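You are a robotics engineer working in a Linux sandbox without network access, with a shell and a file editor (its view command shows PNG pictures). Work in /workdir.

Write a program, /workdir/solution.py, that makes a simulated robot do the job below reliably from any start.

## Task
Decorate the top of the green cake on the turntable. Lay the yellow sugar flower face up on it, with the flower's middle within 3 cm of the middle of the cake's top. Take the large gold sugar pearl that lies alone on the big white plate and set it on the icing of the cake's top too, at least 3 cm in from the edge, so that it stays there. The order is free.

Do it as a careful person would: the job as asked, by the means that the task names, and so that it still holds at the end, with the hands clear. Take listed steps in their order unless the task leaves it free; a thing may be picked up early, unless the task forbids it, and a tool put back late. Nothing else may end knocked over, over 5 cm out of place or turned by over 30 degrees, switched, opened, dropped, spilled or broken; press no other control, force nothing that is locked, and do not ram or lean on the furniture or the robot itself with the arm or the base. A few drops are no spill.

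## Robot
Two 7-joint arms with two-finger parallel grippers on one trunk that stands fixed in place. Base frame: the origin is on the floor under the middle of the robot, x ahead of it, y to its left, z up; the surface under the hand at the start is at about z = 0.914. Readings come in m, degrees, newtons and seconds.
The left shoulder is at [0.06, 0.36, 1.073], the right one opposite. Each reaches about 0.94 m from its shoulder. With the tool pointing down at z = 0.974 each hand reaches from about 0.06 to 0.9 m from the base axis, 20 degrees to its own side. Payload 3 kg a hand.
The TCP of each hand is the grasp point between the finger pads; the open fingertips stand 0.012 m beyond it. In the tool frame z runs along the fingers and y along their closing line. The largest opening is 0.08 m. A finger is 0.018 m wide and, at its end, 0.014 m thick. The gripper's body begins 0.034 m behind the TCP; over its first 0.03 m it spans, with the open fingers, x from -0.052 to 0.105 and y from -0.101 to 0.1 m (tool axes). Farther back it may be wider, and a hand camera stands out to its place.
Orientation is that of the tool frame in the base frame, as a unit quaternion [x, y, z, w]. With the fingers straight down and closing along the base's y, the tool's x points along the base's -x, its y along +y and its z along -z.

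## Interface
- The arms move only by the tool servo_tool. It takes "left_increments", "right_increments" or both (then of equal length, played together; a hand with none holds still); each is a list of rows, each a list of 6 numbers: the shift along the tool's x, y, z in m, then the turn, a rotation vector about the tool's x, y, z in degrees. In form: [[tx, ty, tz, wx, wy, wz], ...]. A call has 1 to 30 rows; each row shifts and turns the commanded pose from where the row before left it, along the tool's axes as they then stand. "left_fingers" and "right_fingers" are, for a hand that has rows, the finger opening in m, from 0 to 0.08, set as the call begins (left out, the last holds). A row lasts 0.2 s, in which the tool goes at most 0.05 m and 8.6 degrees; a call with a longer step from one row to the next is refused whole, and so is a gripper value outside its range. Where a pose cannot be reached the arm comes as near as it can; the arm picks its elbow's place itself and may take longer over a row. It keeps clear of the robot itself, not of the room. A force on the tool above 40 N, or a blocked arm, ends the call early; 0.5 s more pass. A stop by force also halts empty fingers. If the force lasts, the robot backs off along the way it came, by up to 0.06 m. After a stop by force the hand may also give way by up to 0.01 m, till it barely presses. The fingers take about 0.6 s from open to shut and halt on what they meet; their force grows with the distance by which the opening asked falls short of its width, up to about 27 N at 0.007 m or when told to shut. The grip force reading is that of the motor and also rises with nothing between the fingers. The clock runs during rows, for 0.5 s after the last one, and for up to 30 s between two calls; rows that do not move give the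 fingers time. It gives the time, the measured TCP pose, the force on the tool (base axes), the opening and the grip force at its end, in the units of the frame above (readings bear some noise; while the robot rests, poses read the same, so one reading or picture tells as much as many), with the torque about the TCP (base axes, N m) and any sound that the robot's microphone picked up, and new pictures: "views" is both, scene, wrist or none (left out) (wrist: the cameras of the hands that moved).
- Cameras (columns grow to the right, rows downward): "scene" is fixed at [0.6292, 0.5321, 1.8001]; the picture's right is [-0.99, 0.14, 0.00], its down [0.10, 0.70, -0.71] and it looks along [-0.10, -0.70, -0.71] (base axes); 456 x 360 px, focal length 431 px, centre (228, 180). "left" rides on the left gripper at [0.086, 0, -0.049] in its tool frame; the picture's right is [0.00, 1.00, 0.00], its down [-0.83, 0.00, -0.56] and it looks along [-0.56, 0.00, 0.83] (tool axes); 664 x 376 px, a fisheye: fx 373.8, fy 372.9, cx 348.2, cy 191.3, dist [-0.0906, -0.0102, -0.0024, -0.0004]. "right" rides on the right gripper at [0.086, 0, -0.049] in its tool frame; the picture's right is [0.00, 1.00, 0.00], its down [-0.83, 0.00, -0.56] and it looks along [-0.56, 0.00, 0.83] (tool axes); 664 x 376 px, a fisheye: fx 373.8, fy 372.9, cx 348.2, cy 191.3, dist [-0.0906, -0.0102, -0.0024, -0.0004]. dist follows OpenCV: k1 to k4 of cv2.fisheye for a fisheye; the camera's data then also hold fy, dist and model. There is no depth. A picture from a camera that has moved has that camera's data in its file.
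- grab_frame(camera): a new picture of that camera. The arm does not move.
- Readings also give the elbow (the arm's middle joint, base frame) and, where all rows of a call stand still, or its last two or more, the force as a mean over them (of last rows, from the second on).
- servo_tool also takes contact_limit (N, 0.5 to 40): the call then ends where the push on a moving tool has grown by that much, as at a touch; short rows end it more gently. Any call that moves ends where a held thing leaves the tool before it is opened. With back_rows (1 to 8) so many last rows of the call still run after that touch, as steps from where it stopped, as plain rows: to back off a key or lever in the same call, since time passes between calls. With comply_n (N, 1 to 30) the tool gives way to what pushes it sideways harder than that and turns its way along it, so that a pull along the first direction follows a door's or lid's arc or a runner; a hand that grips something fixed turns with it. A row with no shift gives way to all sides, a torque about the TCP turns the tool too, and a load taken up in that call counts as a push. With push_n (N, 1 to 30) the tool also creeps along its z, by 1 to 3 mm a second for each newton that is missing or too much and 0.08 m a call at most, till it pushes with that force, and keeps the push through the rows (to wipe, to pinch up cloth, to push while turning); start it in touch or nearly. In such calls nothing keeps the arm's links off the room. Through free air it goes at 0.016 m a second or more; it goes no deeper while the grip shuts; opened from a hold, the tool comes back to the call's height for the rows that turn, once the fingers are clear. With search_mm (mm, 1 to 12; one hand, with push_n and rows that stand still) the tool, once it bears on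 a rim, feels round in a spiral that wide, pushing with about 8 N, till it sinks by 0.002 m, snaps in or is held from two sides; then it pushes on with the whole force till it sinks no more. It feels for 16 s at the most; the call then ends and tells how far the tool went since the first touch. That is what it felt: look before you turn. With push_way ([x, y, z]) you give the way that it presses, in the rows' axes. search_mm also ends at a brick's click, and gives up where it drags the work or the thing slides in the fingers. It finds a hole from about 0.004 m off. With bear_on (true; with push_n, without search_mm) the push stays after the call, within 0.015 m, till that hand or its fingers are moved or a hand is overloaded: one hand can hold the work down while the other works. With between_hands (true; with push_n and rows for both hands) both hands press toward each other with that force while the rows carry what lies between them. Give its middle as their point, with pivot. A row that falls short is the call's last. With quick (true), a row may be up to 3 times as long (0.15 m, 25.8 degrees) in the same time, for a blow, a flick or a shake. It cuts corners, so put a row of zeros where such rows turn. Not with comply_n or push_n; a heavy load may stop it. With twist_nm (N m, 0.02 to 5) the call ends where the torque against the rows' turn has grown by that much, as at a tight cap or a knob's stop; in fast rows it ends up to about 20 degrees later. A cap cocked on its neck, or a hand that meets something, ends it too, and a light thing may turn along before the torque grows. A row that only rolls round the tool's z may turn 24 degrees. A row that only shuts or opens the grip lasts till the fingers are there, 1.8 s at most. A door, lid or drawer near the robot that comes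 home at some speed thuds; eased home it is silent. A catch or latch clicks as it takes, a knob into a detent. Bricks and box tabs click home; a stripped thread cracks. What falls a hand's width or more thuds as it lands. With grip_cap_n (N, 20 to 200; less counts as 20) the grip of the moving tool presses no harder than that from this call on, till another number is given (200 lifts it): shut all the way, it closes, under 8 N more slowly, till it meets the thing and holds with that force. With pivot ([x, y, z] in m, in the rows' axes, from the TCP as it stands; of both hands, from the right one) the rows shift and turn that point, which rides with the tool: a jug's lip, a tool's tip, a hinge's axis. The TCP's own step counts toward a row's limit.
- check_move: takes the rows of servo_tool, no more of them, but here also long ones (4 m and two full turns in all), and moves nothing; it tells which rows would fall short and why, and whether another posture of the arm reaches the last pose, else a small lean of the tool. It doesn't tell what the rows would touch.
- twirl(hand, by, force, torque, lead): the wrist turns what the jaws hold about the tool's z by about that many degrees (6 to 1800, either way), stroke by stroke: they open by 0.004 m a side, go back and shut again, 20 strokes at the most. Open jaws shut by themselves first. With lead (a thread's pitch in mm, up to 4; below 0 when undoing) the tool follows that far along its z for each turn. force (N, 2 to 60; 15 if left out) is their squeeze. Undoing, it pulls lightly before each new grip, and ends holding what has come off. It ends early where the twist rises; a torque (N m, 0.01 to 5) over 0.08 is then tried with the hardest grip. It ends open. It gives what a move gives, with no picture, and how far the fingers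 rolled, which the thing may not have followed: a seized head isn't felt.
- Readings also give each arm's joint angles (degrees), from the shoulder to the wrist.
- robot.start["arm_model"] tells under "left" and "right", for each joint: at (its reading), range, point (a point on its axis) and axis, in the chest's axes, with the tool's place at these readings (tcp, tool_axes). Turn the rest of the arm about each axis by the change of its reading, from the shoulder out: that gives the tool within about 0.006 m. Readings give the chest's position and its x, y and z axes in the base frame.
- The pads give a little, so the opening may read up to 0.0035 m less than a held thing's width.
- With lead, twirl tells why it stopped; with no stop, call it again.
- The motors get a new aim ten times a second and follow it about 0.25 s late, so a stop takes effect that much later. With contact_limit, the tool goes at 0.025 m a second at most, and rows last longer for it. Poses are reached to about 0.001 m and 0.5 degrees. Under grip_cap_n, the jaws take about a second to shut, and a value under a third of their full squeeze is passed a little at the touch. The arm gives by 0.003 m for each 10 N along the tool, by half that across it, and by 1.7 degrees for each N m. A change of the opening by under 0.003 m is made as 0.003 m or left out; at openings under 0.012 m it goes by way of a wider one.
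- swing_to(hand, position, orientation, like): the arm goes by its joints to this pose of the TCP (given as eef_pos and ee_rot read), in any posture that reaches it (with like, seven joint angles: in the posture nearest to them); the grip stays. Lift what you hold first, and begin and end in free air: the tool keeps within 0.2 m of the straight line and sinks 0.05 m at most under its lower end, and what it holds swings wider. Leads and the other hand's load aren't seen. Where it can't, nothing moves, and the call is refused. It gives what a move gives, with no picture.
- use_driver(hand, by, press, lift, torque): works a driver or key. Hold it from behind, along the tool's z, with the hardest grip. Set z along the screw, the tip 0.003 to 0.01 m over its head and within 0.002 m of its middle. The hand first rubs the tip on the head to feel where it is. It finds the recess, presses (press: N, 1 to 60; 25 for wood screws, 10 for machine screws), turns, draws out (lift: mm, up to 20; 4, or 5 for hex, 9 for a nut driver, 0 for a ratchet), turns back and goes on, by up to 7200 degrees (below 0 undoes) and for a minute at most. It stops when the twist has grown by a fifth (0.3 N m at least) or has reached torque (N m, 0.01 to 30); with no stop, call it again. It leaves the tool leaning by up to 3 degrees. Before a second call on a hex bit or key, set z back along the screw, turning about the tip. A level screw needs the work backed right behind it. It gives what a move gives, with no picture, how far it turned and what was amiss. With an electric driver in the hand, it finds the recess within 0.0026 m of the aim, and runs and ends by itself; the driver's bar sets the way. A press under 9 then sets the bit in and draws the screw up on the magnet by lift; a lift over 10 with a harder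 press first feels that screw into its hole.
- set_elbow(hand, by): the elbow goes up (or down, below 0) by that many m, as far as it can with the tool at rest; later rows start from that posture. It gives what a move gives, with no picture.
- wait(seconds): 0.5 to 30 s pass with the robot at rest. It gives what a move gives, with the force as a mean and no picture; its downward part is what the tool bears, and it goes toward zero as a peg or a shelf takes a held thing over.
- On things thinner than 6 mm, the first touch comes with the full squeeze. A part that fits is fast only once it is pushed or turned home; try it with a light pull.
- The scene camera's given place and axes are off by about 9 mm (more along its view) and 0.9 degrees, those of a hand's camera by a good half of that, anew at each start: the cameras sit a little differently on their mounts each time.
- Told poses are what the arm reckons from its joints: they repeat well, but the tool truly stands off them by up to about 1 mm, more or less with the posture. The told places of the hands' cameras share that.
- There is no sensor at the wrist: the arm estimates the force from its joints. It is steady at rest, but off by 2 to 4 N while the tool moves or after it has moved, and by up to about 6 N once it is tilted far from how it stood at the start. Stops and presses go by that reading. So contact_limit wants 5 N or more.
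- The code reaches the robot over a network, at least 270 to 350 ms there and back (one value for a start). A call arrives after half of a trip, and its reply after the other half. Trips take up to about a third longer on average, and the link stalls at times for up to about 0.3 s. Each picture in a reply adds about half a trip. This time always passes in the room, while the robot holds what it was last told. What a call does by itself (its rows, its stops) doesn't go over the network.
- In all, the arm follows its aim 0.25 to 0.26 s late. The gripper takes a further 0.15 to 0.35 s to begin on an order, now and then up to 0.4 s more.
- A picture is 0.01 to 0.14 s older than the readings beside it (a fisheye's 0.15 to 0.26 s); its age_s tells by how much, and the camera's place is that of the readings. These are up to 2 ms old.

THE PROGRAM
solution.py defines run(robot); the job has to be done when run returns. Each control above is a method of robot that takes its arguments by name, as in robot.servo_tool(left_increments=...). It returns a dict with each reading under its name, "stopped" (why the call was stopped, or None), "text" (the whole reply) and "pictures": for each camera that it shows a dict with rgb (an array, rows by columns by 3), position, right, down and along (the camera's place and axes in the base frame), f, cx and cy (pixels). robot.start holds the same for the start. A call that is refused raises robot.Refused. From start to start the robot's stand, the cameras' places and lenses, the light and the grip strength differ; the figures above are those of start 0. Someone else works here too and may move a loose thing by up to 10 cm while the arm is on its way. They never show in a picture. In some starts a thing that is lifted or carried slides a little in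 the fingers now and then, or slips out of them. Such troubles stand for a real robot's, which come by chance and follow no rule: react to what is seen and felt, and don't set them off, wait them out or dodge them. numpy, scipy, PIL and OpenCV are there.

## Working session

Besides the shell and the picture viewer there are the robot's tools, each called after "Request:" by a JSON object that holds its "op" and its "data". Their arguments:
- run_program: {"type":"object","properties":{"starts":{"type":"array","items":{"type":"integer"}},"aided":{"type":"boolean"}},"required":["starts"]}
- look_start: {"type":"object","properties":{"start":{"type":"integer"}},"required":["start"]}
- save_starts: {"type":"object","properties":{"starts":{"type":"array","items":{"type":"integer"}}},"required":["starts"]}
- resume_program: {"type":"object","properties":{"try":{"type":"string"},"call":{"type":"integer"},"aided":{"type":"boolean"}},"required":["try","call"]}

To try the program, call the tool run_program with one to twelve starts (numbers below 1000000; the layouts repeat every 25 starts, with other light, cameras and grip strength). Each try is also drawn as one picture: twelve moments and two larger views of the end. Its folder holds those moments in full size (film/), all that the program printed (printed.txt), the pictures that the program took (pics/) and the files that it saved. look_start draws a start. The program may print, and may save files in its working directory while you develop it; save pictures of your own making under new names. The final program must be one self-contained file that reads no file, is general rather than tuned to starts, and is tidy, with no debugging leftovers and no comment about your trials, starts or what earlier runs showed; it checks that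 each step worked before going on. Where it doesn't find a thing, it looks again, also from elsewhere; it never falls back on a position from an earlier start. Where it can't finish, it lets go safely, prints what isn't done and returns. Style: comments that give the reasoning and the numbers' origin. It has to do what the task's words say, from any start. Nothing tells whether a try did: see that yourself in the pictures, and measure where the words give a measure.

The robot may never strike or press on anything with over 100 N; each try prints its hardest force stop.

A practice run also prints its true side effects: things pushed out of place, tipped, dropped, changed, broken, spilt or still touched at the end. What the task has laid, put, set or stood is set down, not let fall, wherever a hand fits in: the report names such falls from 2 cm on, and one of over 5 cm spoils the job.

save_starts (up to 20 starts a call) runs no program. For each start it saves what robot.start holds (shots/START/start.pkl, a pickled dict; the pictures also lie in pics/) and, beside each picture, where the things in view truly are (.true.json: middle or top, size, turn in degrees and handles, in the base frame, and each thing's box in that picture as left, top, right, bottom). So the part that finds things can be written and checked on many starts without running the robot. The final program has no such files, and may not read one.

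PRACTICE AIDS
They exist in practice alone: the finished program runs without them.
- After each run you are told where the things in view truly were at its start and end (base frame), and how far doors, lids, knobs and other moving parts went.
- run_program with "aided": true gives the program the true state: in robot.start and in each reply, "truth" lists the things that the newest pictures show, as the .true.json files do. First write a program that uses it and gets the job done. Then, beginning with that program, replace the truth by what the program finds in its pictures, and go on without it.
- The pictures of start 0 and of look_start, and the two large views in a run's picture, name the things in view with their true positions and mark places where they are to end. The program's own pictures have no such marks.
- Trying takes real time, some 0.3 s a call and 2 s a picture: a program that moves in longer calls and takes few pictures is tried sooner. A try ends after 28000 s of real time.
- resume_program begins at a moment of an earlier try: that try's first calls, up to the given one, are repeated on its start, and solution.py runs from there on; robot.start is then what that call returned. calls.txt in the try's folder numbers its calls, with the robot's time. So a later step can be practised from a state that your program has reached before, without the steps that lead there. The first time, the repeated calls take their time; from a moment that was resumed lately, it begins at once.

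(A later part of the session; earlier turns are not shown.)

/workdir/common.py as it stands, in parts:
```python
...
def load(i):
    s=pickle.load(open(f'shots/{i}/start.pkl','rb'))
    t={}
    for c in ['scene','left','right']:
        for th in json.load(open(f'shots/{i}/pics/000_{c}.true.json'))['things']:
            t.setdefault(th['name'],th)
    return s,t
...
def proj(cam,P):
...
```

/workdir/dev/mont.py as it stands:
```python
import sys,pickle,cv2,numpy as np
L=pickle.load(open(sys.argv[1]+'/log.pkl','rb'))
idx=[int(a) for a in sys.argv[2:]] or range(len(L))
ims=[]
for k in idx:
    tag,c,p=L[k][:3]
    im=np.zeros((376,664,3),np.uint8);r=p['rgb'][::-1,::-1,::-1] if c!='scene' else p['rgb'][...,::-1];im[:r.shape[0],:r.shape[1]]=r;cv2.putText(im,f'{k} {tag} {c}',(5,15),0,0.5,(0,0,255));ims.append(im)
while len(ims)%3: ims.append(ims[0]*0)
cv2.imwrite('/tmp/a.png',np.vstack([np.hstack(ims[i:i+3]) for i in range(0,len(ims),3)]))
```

```bash
cd /workdir; grep -v -E '^(left_|right_|chest|clock)' runs/004_start0/printed.txt | sed -e 's/ j \[.*//' | cut -c1-190 | head -75; python3 dev/mont.py runs/004_start0 3 4 5 6 7 9 10 11 12 14 15 16 19 23 24
```

```text
left to [0.4 0.3 1.3] err [-1.   0.4 -0.2] ang 0.2 None F [1.2, 0.4, -0.3] w 0.0801 0.1
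right to [ 0.54  -0.1    0.998] err [-0.1  0.7  0.4] ang 0.34 None F [-0.1, -0.6, 1.6] w 0.0499 0.0
right to [ 0.54  -0.1    0.953] err [ 0.2  0.4 -0.8] ang 0.31 None F [0.8, 0.1, 1.6] w 0.0499 0.1
{'name': 'yellow sugar flower', 'centre': [0.54, -0.1, 0.918], 'size': [0.032, 0.03, 0.008], 'yaw': -90.0, 'tilt': 0, 'foot_top_z': [0.914, 0.922]}
left to [0.539  0.0411 1.0563] err [ 0.   0.6 -0.1] ang 0.35 None F [2.1, 1.9, -0.2] w 0.0801 0.0
right to [ 0.539 -0.1    0.93 ] err [0.5 0.1 0.6] ang 0.31 None F [0.9, 0.1, 1.4] w 0.0499 0.1
grip 0.0 -> 0.0268 14.9 [1.2, 0.4, 1.1] None t 18.2
right to [ 0.539 -0.1    0.97 ] err [ 0.1 -0.3 -1. ] ang 0.32 None F [0.8, -0.5, 0.3] w 0.0268 14.6
{'name': 'yellow sugar flower', 'centre': [0.539, -0.1, 0.957], 'size': [0.032, 0.03, 0.008], 'yaw': -90.0, 'tilt': 1, 'foot_top_z': [0.953, 0.962]}
left to [0.5  0.25 1.3 ] err [ 0.7 -0.7 -0.4] ang 0.24 None F [1.5, 1.0, 0.1] w 0.0801 0.0
right to [ 0.635 -0.147  1.247] err [-0.2  1.3  0.8] ang 0.42 None F [-0.2, 0.3, 2.0] w 0.0268 14.6
left to [0.7665 0.0447 1.2687] err [-1.7  0.3 -0.2] ang 0.43 None F [2.1, 0.4, -0.1] w 0.0801 0.0
right to [ 0.82  -0.147  1.232] err [-0.2 -0.6  0. ] ang 0.23 None F [0.5, 1.7, 0.8] w 0.0268 15.0
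{'name': 'yellow sugar flower', 'centre': [0.821, -0.148, 1.221], 'size': [0.032, 0.03, 0.008], 'yaw': -90.0, 'tilt': 4, 'foot_top_z': [1.215, 1.226]}
right to [ 0.82  -0.147  1.218] err [-0.1  0.9  1.3] ang 0.37 None F [0.3, 1.2, 1.4] w 0.0268 14.4
  step 0 [0.82, -0.1461, 1.2188] [0.4, 1.1, 1.3] [-0.2, 0.16, -0.04] 0.0268 None
right joints allow a turn about the tool's z of: [100.0, -240.0]
  step 1 [0.8198, -0.146, 1.2178] [0.4, 1.4, 1.0] [-0.27, 0.11, -0.01] 0.0268 None
  step 2 [0.8198, -0.146, 1.2178] [0.5, 1.3, 1.1] [-0.24, 0.12, 0.0] 0.0268 None
  step 3 [0.82, -0.1461, 1.2168] [0.6, 0.9, 1.1] [-0.21, 0.12, -0.03] 0.0268 None
  step 4 [0.82, -0.1461, 1.2167] [0.6, 0.9, 1.3] [-0.19, 0.13, -0.04] 0.0268 None
  step 5 [0.82, -0.1459, 1.2161] [0.3, 0.9, 1.7] [-0.13, 0.12, -0.01] 0.0268 None
  step 6 [0.82, -0.1459, 1.216] [0.3, 0.8, 1.7] [-0.13, 0.13, 0.0] 0.0268 None
  step 7 [0.82, -0.1459, 1.2159] [0.3, 0.8, 1.7] [-0.13, 0.11, 0.0] 0.0268 None
  step 8 [0.8199, -0.1461, 1.2151] [0.3, 0.1, 1.7] [-0.05, 0.14, 0.02] 0.0268 None
  step 9 [0.8199, -0.1461, 1.2151] [0.3, 0.1, 1.7] [-0.07, 0.15, 0.03] 0.0268 None
  step 10 [0.8201, -0.146, 1.214] [0.6, 0.3, 1.4] [-0.09, 0.15, 0.06] 0.0268 None
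  step 11 [0.8201, -0.146, 1.214] [0.5, 0.4, 1.4] [-0.11, 0.14, 0.05] 0.0268 None
  step 12 [0.8201, -0.146, 1.2136] [0.4, 0.4, 4.0] [-0.12, 0.2, 0.02] 0.0268 None
  step 13 [0.82, -0.1461, 1.2136] [1.5, 0.3, 3.4] [-0.14, 0.16, 0.03] 0.0268 None
  step 14 [0.82, -0.1461, 1.2136] [2.2, 0.3, 3.5] [-0.14, 0.16, 0.02] 0.0268 None
  step 15 [0.8198, -0.1462, 1.2136] [1.0, -0.1, 6.0] [-0.14, 0.16, 0.03] 0.0268 None
{'name': 'yellow sugar flower', 'centre': [0.821, -0.146, 1.201], 'size': [0.032, 0.03, 0.008], 'yaw': -90.0, 'tilt': 3, 'foot_top_z': [1.196, 1.207]}
grip 0.045 -> 0.0449 0.1 [0.4, 0.3, 2.8] None t 73.8
right to [ 0.815 -0.147  1.232] err [ 0.2 -0.5 -0.2] ang 0.39 None F [0.1, 0.2, 0.1] w 0.0449 0.1
right to [ 0.635 -0.147  1.247] err [ 0.9 -0.6 -0.6] ang 0.57 None F [1.3, -0.2, 1.1] w 0.0449 0.0
{'name': 'yellow sugar flower', 'centre': [0.821, -0.146, 1.201], 'size': [0.032, 0.03, 0.008], 'yaw': -89.0, 'tilt': 3, 'foot_top_z': [1.197, 1.206]}
left to [0.45 0.45 1.3 ] err [-1.  -0.1 -2.1] ang 0.63 None F [1.6, 1.8, 0.4] w 0.0801 0.0
right to [0.51  0.11  1.007] err [-0.8 -1.8 -0.3] ang 0.26 None F [0.4, -1.0, 2.4] w 0.0352 0.0
right to [0.51  0.11  0.962] err [-0.7 -0.3 -0.2] ang 0.17 None F [0.8, -0.8, 2.2] w 0.0352 0.1
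{'name': 'large gold pearl', 'centre': [0.51, 0.11, 0.927], 'size': [0.014, 0.014, 0.014], 'yaw': -90.0, 'tilt': 0, 'foot_top_z': [0.92, 0.934]}
right to [0.5096 0.11   0.9348] err [ 0.4  0.7 -0.1] ang 0.13 None F [0.6, -0.4, 2.0] w 0.0352 0.1
grip 0.0 -> 0.0128 15.9 [0.5, -0.5, 2.6] None t 94.5
right to [0.5096 0.11   0.9948] err [0.8 0.5 0.2] ang 0.13 None F [-0.2, 0.6, 1.1] w 0.0128 16.1
right to [ 0.635 -0.147  1.247] err [0.8 0.7 0.5] ang 0.13 None F [-0.3, 0.1, 0.1] w 0.0128 16.1
left to [0.7665 0.0447 1.2687] err [ 0.4  0.7 -1. ] ang 0.46 None F [2.2, 2.4, -0.7] w 0.0801 0.1
right to [ 0.7846 -0.147   1.2318] err [-0.3  0.3 -1. ] ang 0.13 None F [-0.7, 0.4, 0.8] w 0.0128 15.8
{'name': 'large gold pearl', 'centre': [0.785, -0.147, 1.223], 'size': [0.014, 0.014, 0.014], 'yaw': -90.0, 'tilt': 0, 'foot_top_z': [1.216, 1.23]}
right to [ 0.7846 -0.147   1.2158] err [0.3 0.6 0.7] ang 0.48 None F [0.2, 0.4, 2.7] w 0.0128 16.1
  step 0 [0.7851, -0.1464, 1.2154] [0.5, 0.4, 2.8] [0.01, 0.01, 0.09] 0.0128 None
right joints allow a turn about the tool's z of: [100.0, -240.0]
  step 1 [0.7851, -0.1464, 1.2153] [0.5, 0.4, 2.8] [-0.03, 0.03, 0.09] 0.0128 None
  step 2 [0.7849, -0.1466, 1.2142] [0.3, 0.5, 3.0] [0.0, 0.04, 0.11] 0.0128 None
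  step 3 [0.7849, -0.1466, 1.2141] [0.2, 0.5, 3.0] [-0.02, 0.05, 0.11] 0.0128 None
  step 4 [0.7848, -0.1464, 1.2133] [-0.1, -0.3, 2.8] [0.04, -0.01, 0.18] 0.0128 None
  step 5 [0.7848, -0.1464, 1.2132] [-0.2, -0.4, 2.7] [0.05, 0.0, 0.18] 0.0128 None
  step 6 [0.7849, -0.1466, 1.2122] [0.2, -0.1, 2.6] [0.06, 0.02, 0.15] 0.0128 None
  step 7 [0.7849, -0.1466, 1.2121] [0.3, -0.1, 2.5] [0.06, 0.01, 0.15] 0.0128 None
  step 8 [0.7851, -0.1466, 1.2115] [0.0, 0.2, 4.4] [0.03, 0.04, 0.12] 0.0128 None
  step 9 [0.7851, -0.1467, 1.2115] [0.6, 0.0, 5.2] [0.02, 0.0, 0.11] 0.0128 None
  step 10 [0.7851, -0.1466, 1.2115] [1.6, 0.5, 4.6] [-0.05, -0.04, 0.09] 0.0128 None
  step 11 [0.785, -0.1467, 1.2115] [1.4, 0.7, 6.4] [-0.07, 0.01, 0.03] 0.0128 None
  step 12 [0.785, -0.1467, 1.2114] [1.8, 0.1, 6.3] [-0.04, 0.04, 0.04] 0.0128 None
  step 13 [0.7849, -0.1468, 1.2115] [2.4, 0.0, 6.0] [-0.07, -0.03, 0.11] 0.0128 None
  step 14 [0.7848, -0.1468, 1.2114] [2.1, 0.0, 6.4] [-0.08, -0.07, 0.12] 0.0128 None
  step 15 [0.7848, -0.1469, 1.2114] [1.5, 0.1, 8.8] [-0.09, -0.02, 0.08] 0.0128 None
{'name': 'large gold pearl', 'centre': [0.785, -0.147, 1.204], 'size': [0.014, 0.014, 0.014], 'yaw': -89.0, 'tilt': 1, 'foot_top_z': [1.197, 1.211]}
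grip 0.025 -> 0.0249 0.1 [1.1, -0.6, 3.9] None t 142.8
right to [ 0.7796 -0.147   1.2368] err [ 1.   0.1 -0.8] ang 0.35 None F [0.6, 0.8, 1.3] w 0.0249 0.0
right to [ 0.635 -0.147  1.277] err [-0.1 -0.1 -0.2] ang 0.13 None F [0.2, 0.8, 1.4] w 0.0249 0.2
{'name': 'large gold pearl', 'centre': [0.785, -0.147, 1.204], 'size': [0.014, 0.014, 0.014], 'yaw': -89.0, 'tilt': 1, 'foot_top_z': [1.197, 1.211]}
{'name': 'large gold pearl', 'centre': [0.785, -0.147, 1.204], 'size': [0.014, 0.014, 0.014], 'yaw': -89.0, 'tilt': 1, 'foot_top_z': [1.197, 1.211]}Traceback (most recent call last):
  File "/workdir/dev/mont.py", line 6, in <module>
    tag,c,p=L[k][:3]
            ~^^^
IndexError: list index out of range
```

View /tmp/a.png

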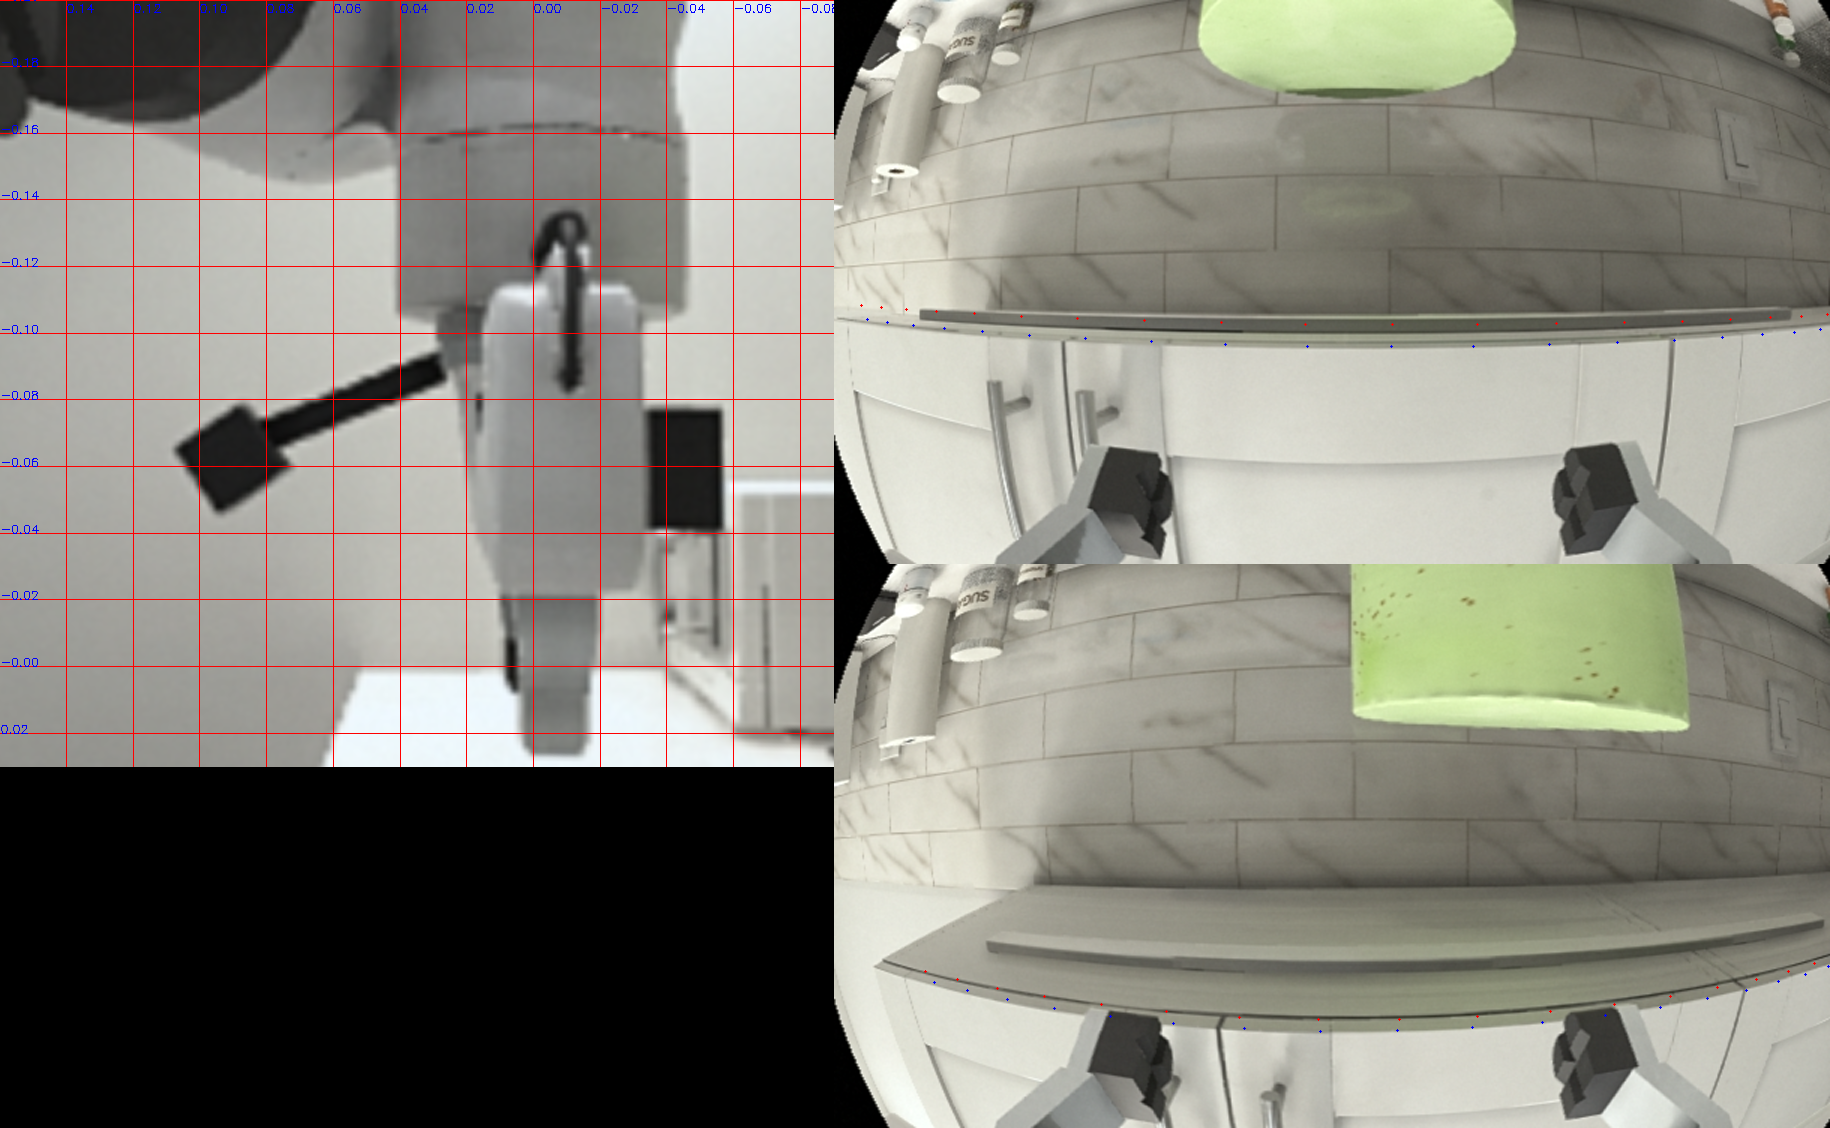

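```bash
cd /workdir; rm /tmp/a.png; python3 dev/mont.py runs/004_start0 1 2 3 4 5 6 8 9 10 12 13 14 17 18 22
```

```text
(no output)
```

View /tmp/a.png

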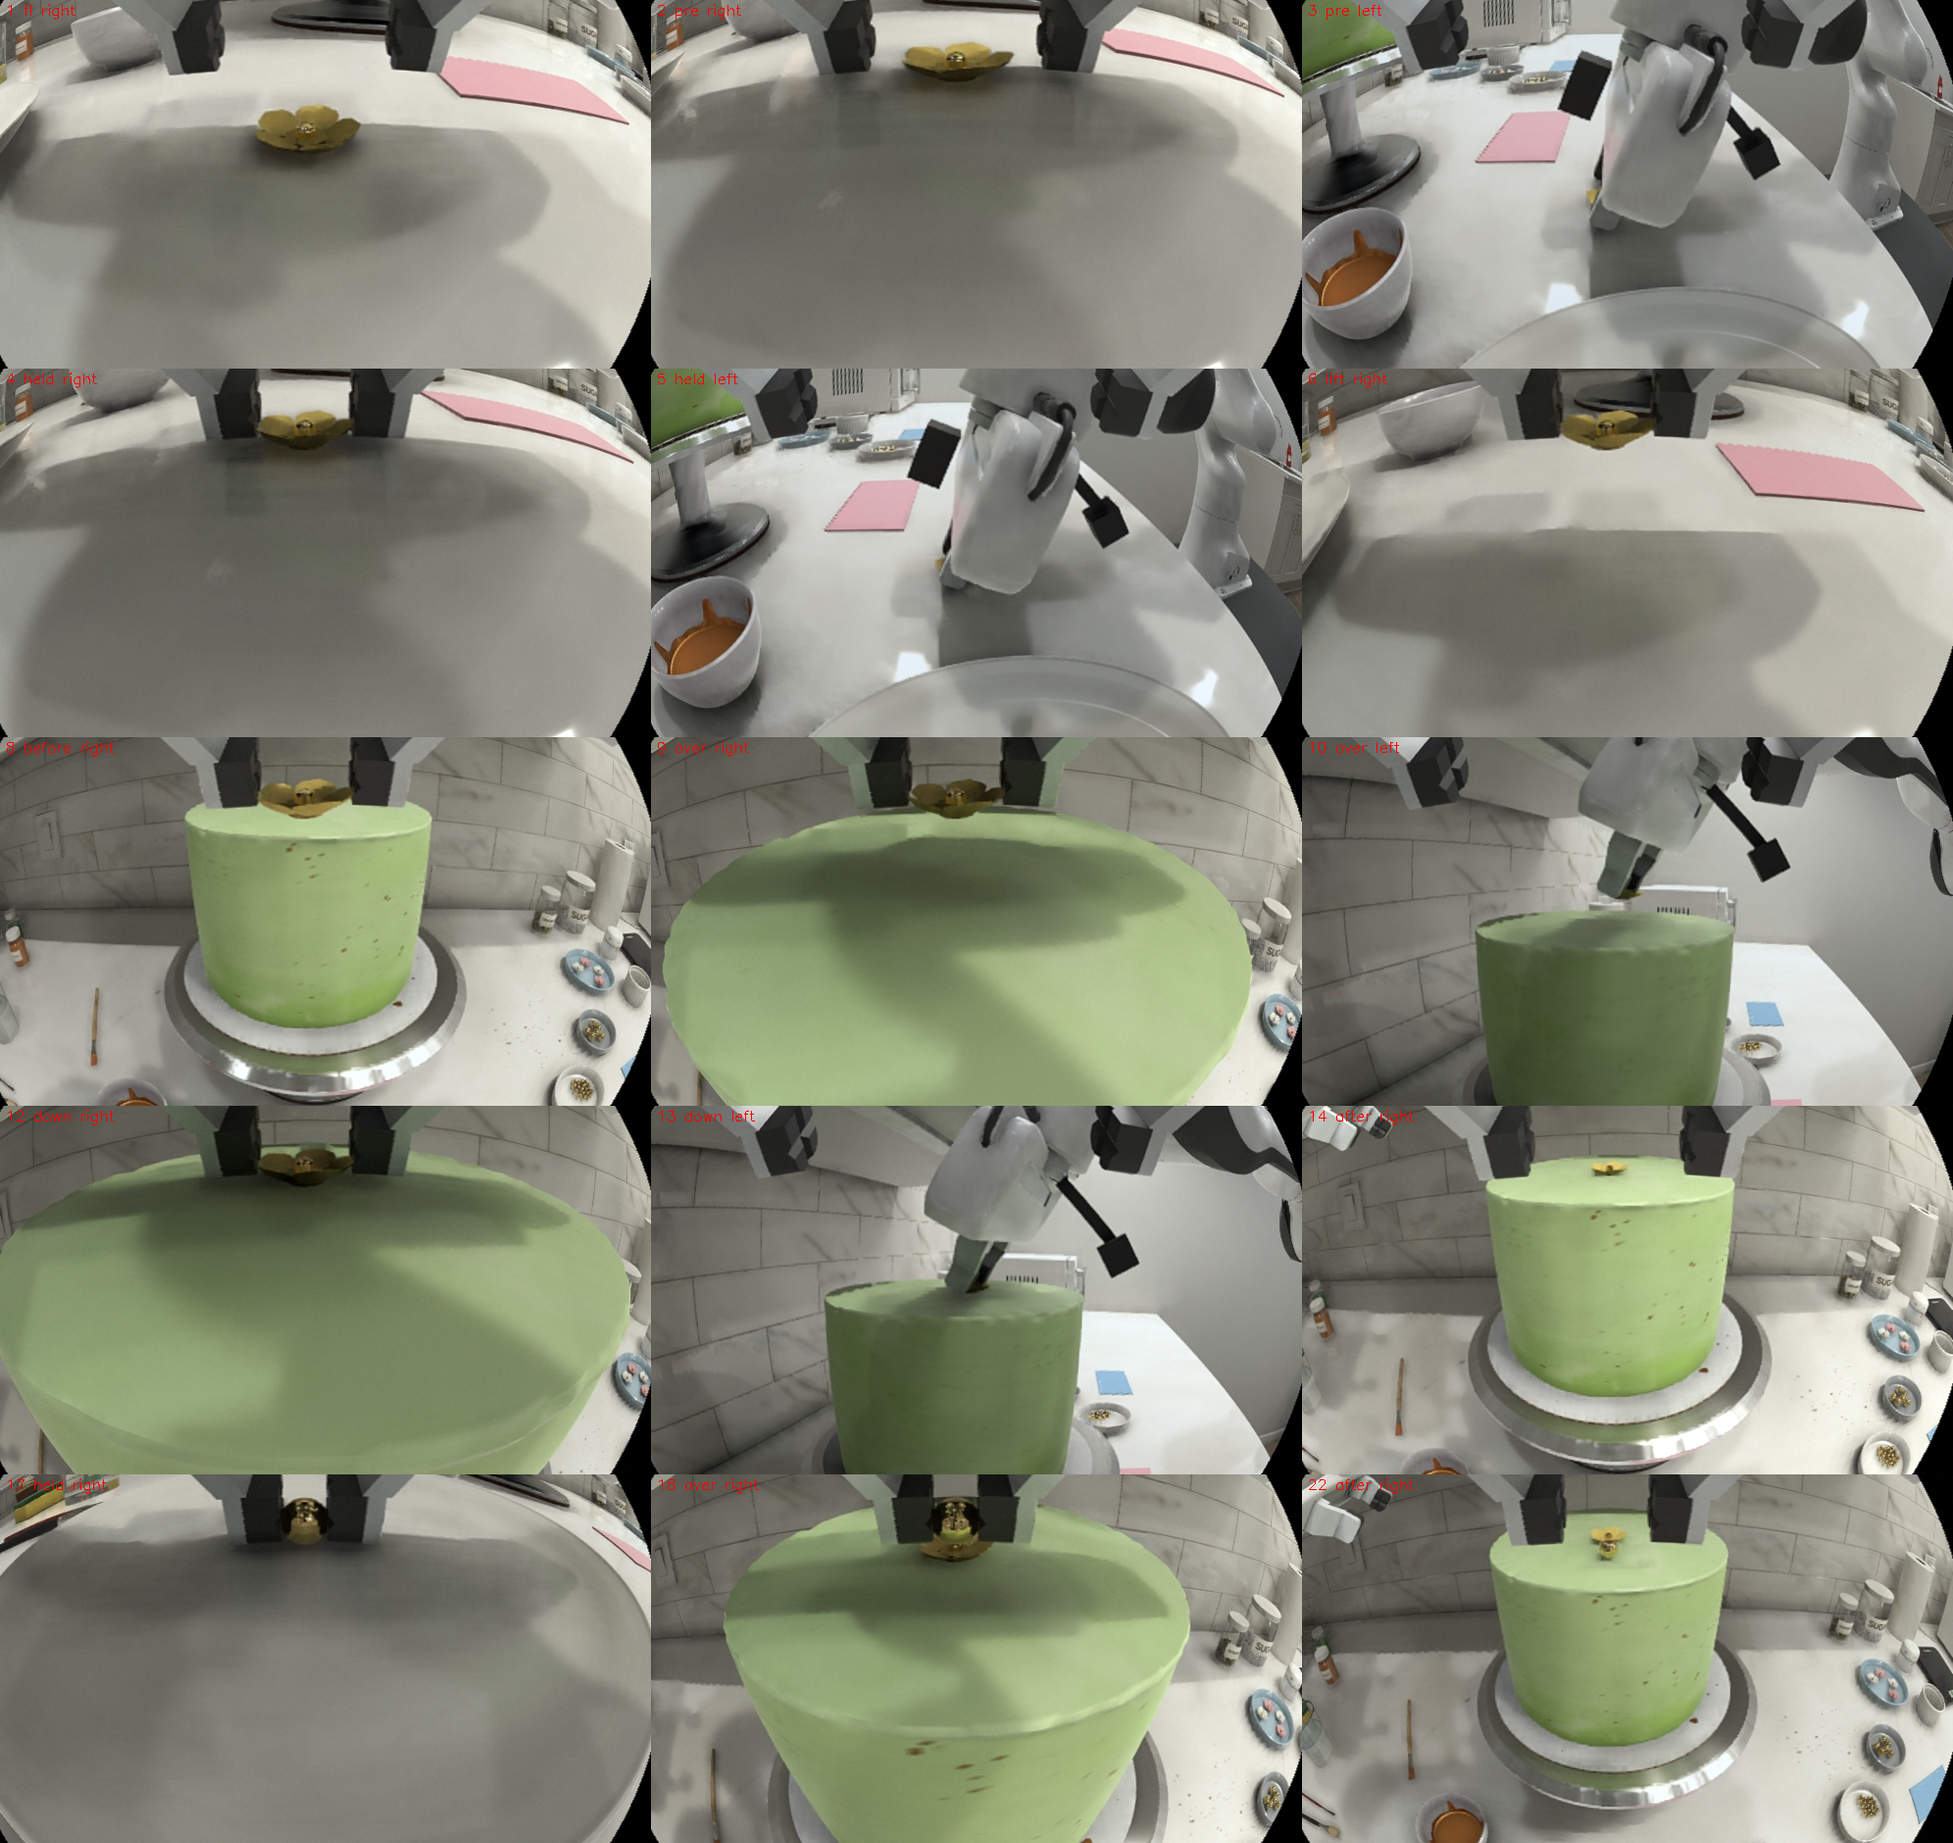

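```bash
cd /workdir; cat > /tmp/m.py <<'E'
from common import *
def white(rgb):
    p=rgb.reshape(-1,3).astype(np.float32);p=p[(p.min(1)>90)&(p.max(1)<245)]
    w=np.median(p/p.mean(1,keepdims=True),axis=0);return w
rows=[]
for i in range(25):
    s,t=load(i);row=[]
    fl=np.array(t['yellow sugar flower']['centre'])
    for c in ['right','left','scene']:
        p=s['pictures'][c];w=white(p['rgb']);im=np.clip(p['rgb']/w,0,255).astype(np.uint8)
        for off in ([0,0,0],[-0.03,0.21,0.009],[0.13,-0.43,0.01]):
            uv=proj(p,fl+off)[0]
            row.append(cv2.resize(cv2.getRectSubPix(im,(36,36),tuple(map(float,uv))),None,fx=2,fy=2,interpolation=cv2.INTER_NEAREST))
    rows.append(np.hstack(row))
rows.append(rows[0]*0)
cv2.imwrite('/tmp/a.png',np.hstack([np.vstack(rows[:13]),np.vstack(rows[13:])])[...,::-1])
for r in ('003','004'):
  L=pickle.load(open(f'runs/{r}_start0/log.pkl','rb'))
  print([white(l[2]['rgb']).round(3).tolist() for l in L if l[1]=='right'])
E
python3 - < /tmp/m.py
```

```text
[[1.0190000534057617, 1.0149999856948853, 0.9660000205039978], [1.034999966621399, 1.0219999551773071, 0.9380000233650208], [1.0269999504089355, 1.0190000534057617, 0.9490000009536743], [1.0360000133514404, 1.0219999551773071, 0.9390000104904175], [1.0230000019073486, 1.0149999856948853, 0.9610000252723694], [1.024999976158142, 1.0160000324249268, 0.9589999914169312], [1.0240000486373901, 1.0140000581741333, 0.9610000252723694], [1.0210000276565552, 1.0169999599456787, 0.9620000123977661], [1.0240000486373901, 1.0180000066757202, 0.9570000171661377]]
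[[1.024999976158142, 1.0160000324249268, 0.9589999914169312], [1.027999997138977, 1.0180000066757202, 0.9549999833106995], [1.0299999713897705, 1.0180000066757202, 0.9509999752044678], [1.0299999713897705, 1.0169999599456787, 0.9520000219345093], [1.027999997138977, 1.0169999599456787, 0.9559999704360962], [1.0299999713897705, 1.0190000534057617, 0.949999988079071], [1.0290000438690186, 1.1369999647140503, 0.8370000123977661], [1.027999997138977, 1.1449999809265137, 0.8299999833106995], [1.0329999923706055, 1.0199999809265137, 0.9449999928474426], [1.0240000486373901, 1.0169999599456787, 0.9589999914169312], [1.0260000228881836, 1.0199999809265137, 0.953000009059906], [1.0290000438690186, 1.0219999551773071, 0.9490000009536743], [1.031999945640564, 1.1239999532699585, 0.8460000157356262], [1.034000039100647, 1.1380000114440918, 0.8339999914169312], [1.027999997138977, 1.0180000066757202, 0.9520000219345093], [1.0290000438690186, 1.0180000066757202, 0.9509999752044678]]
```

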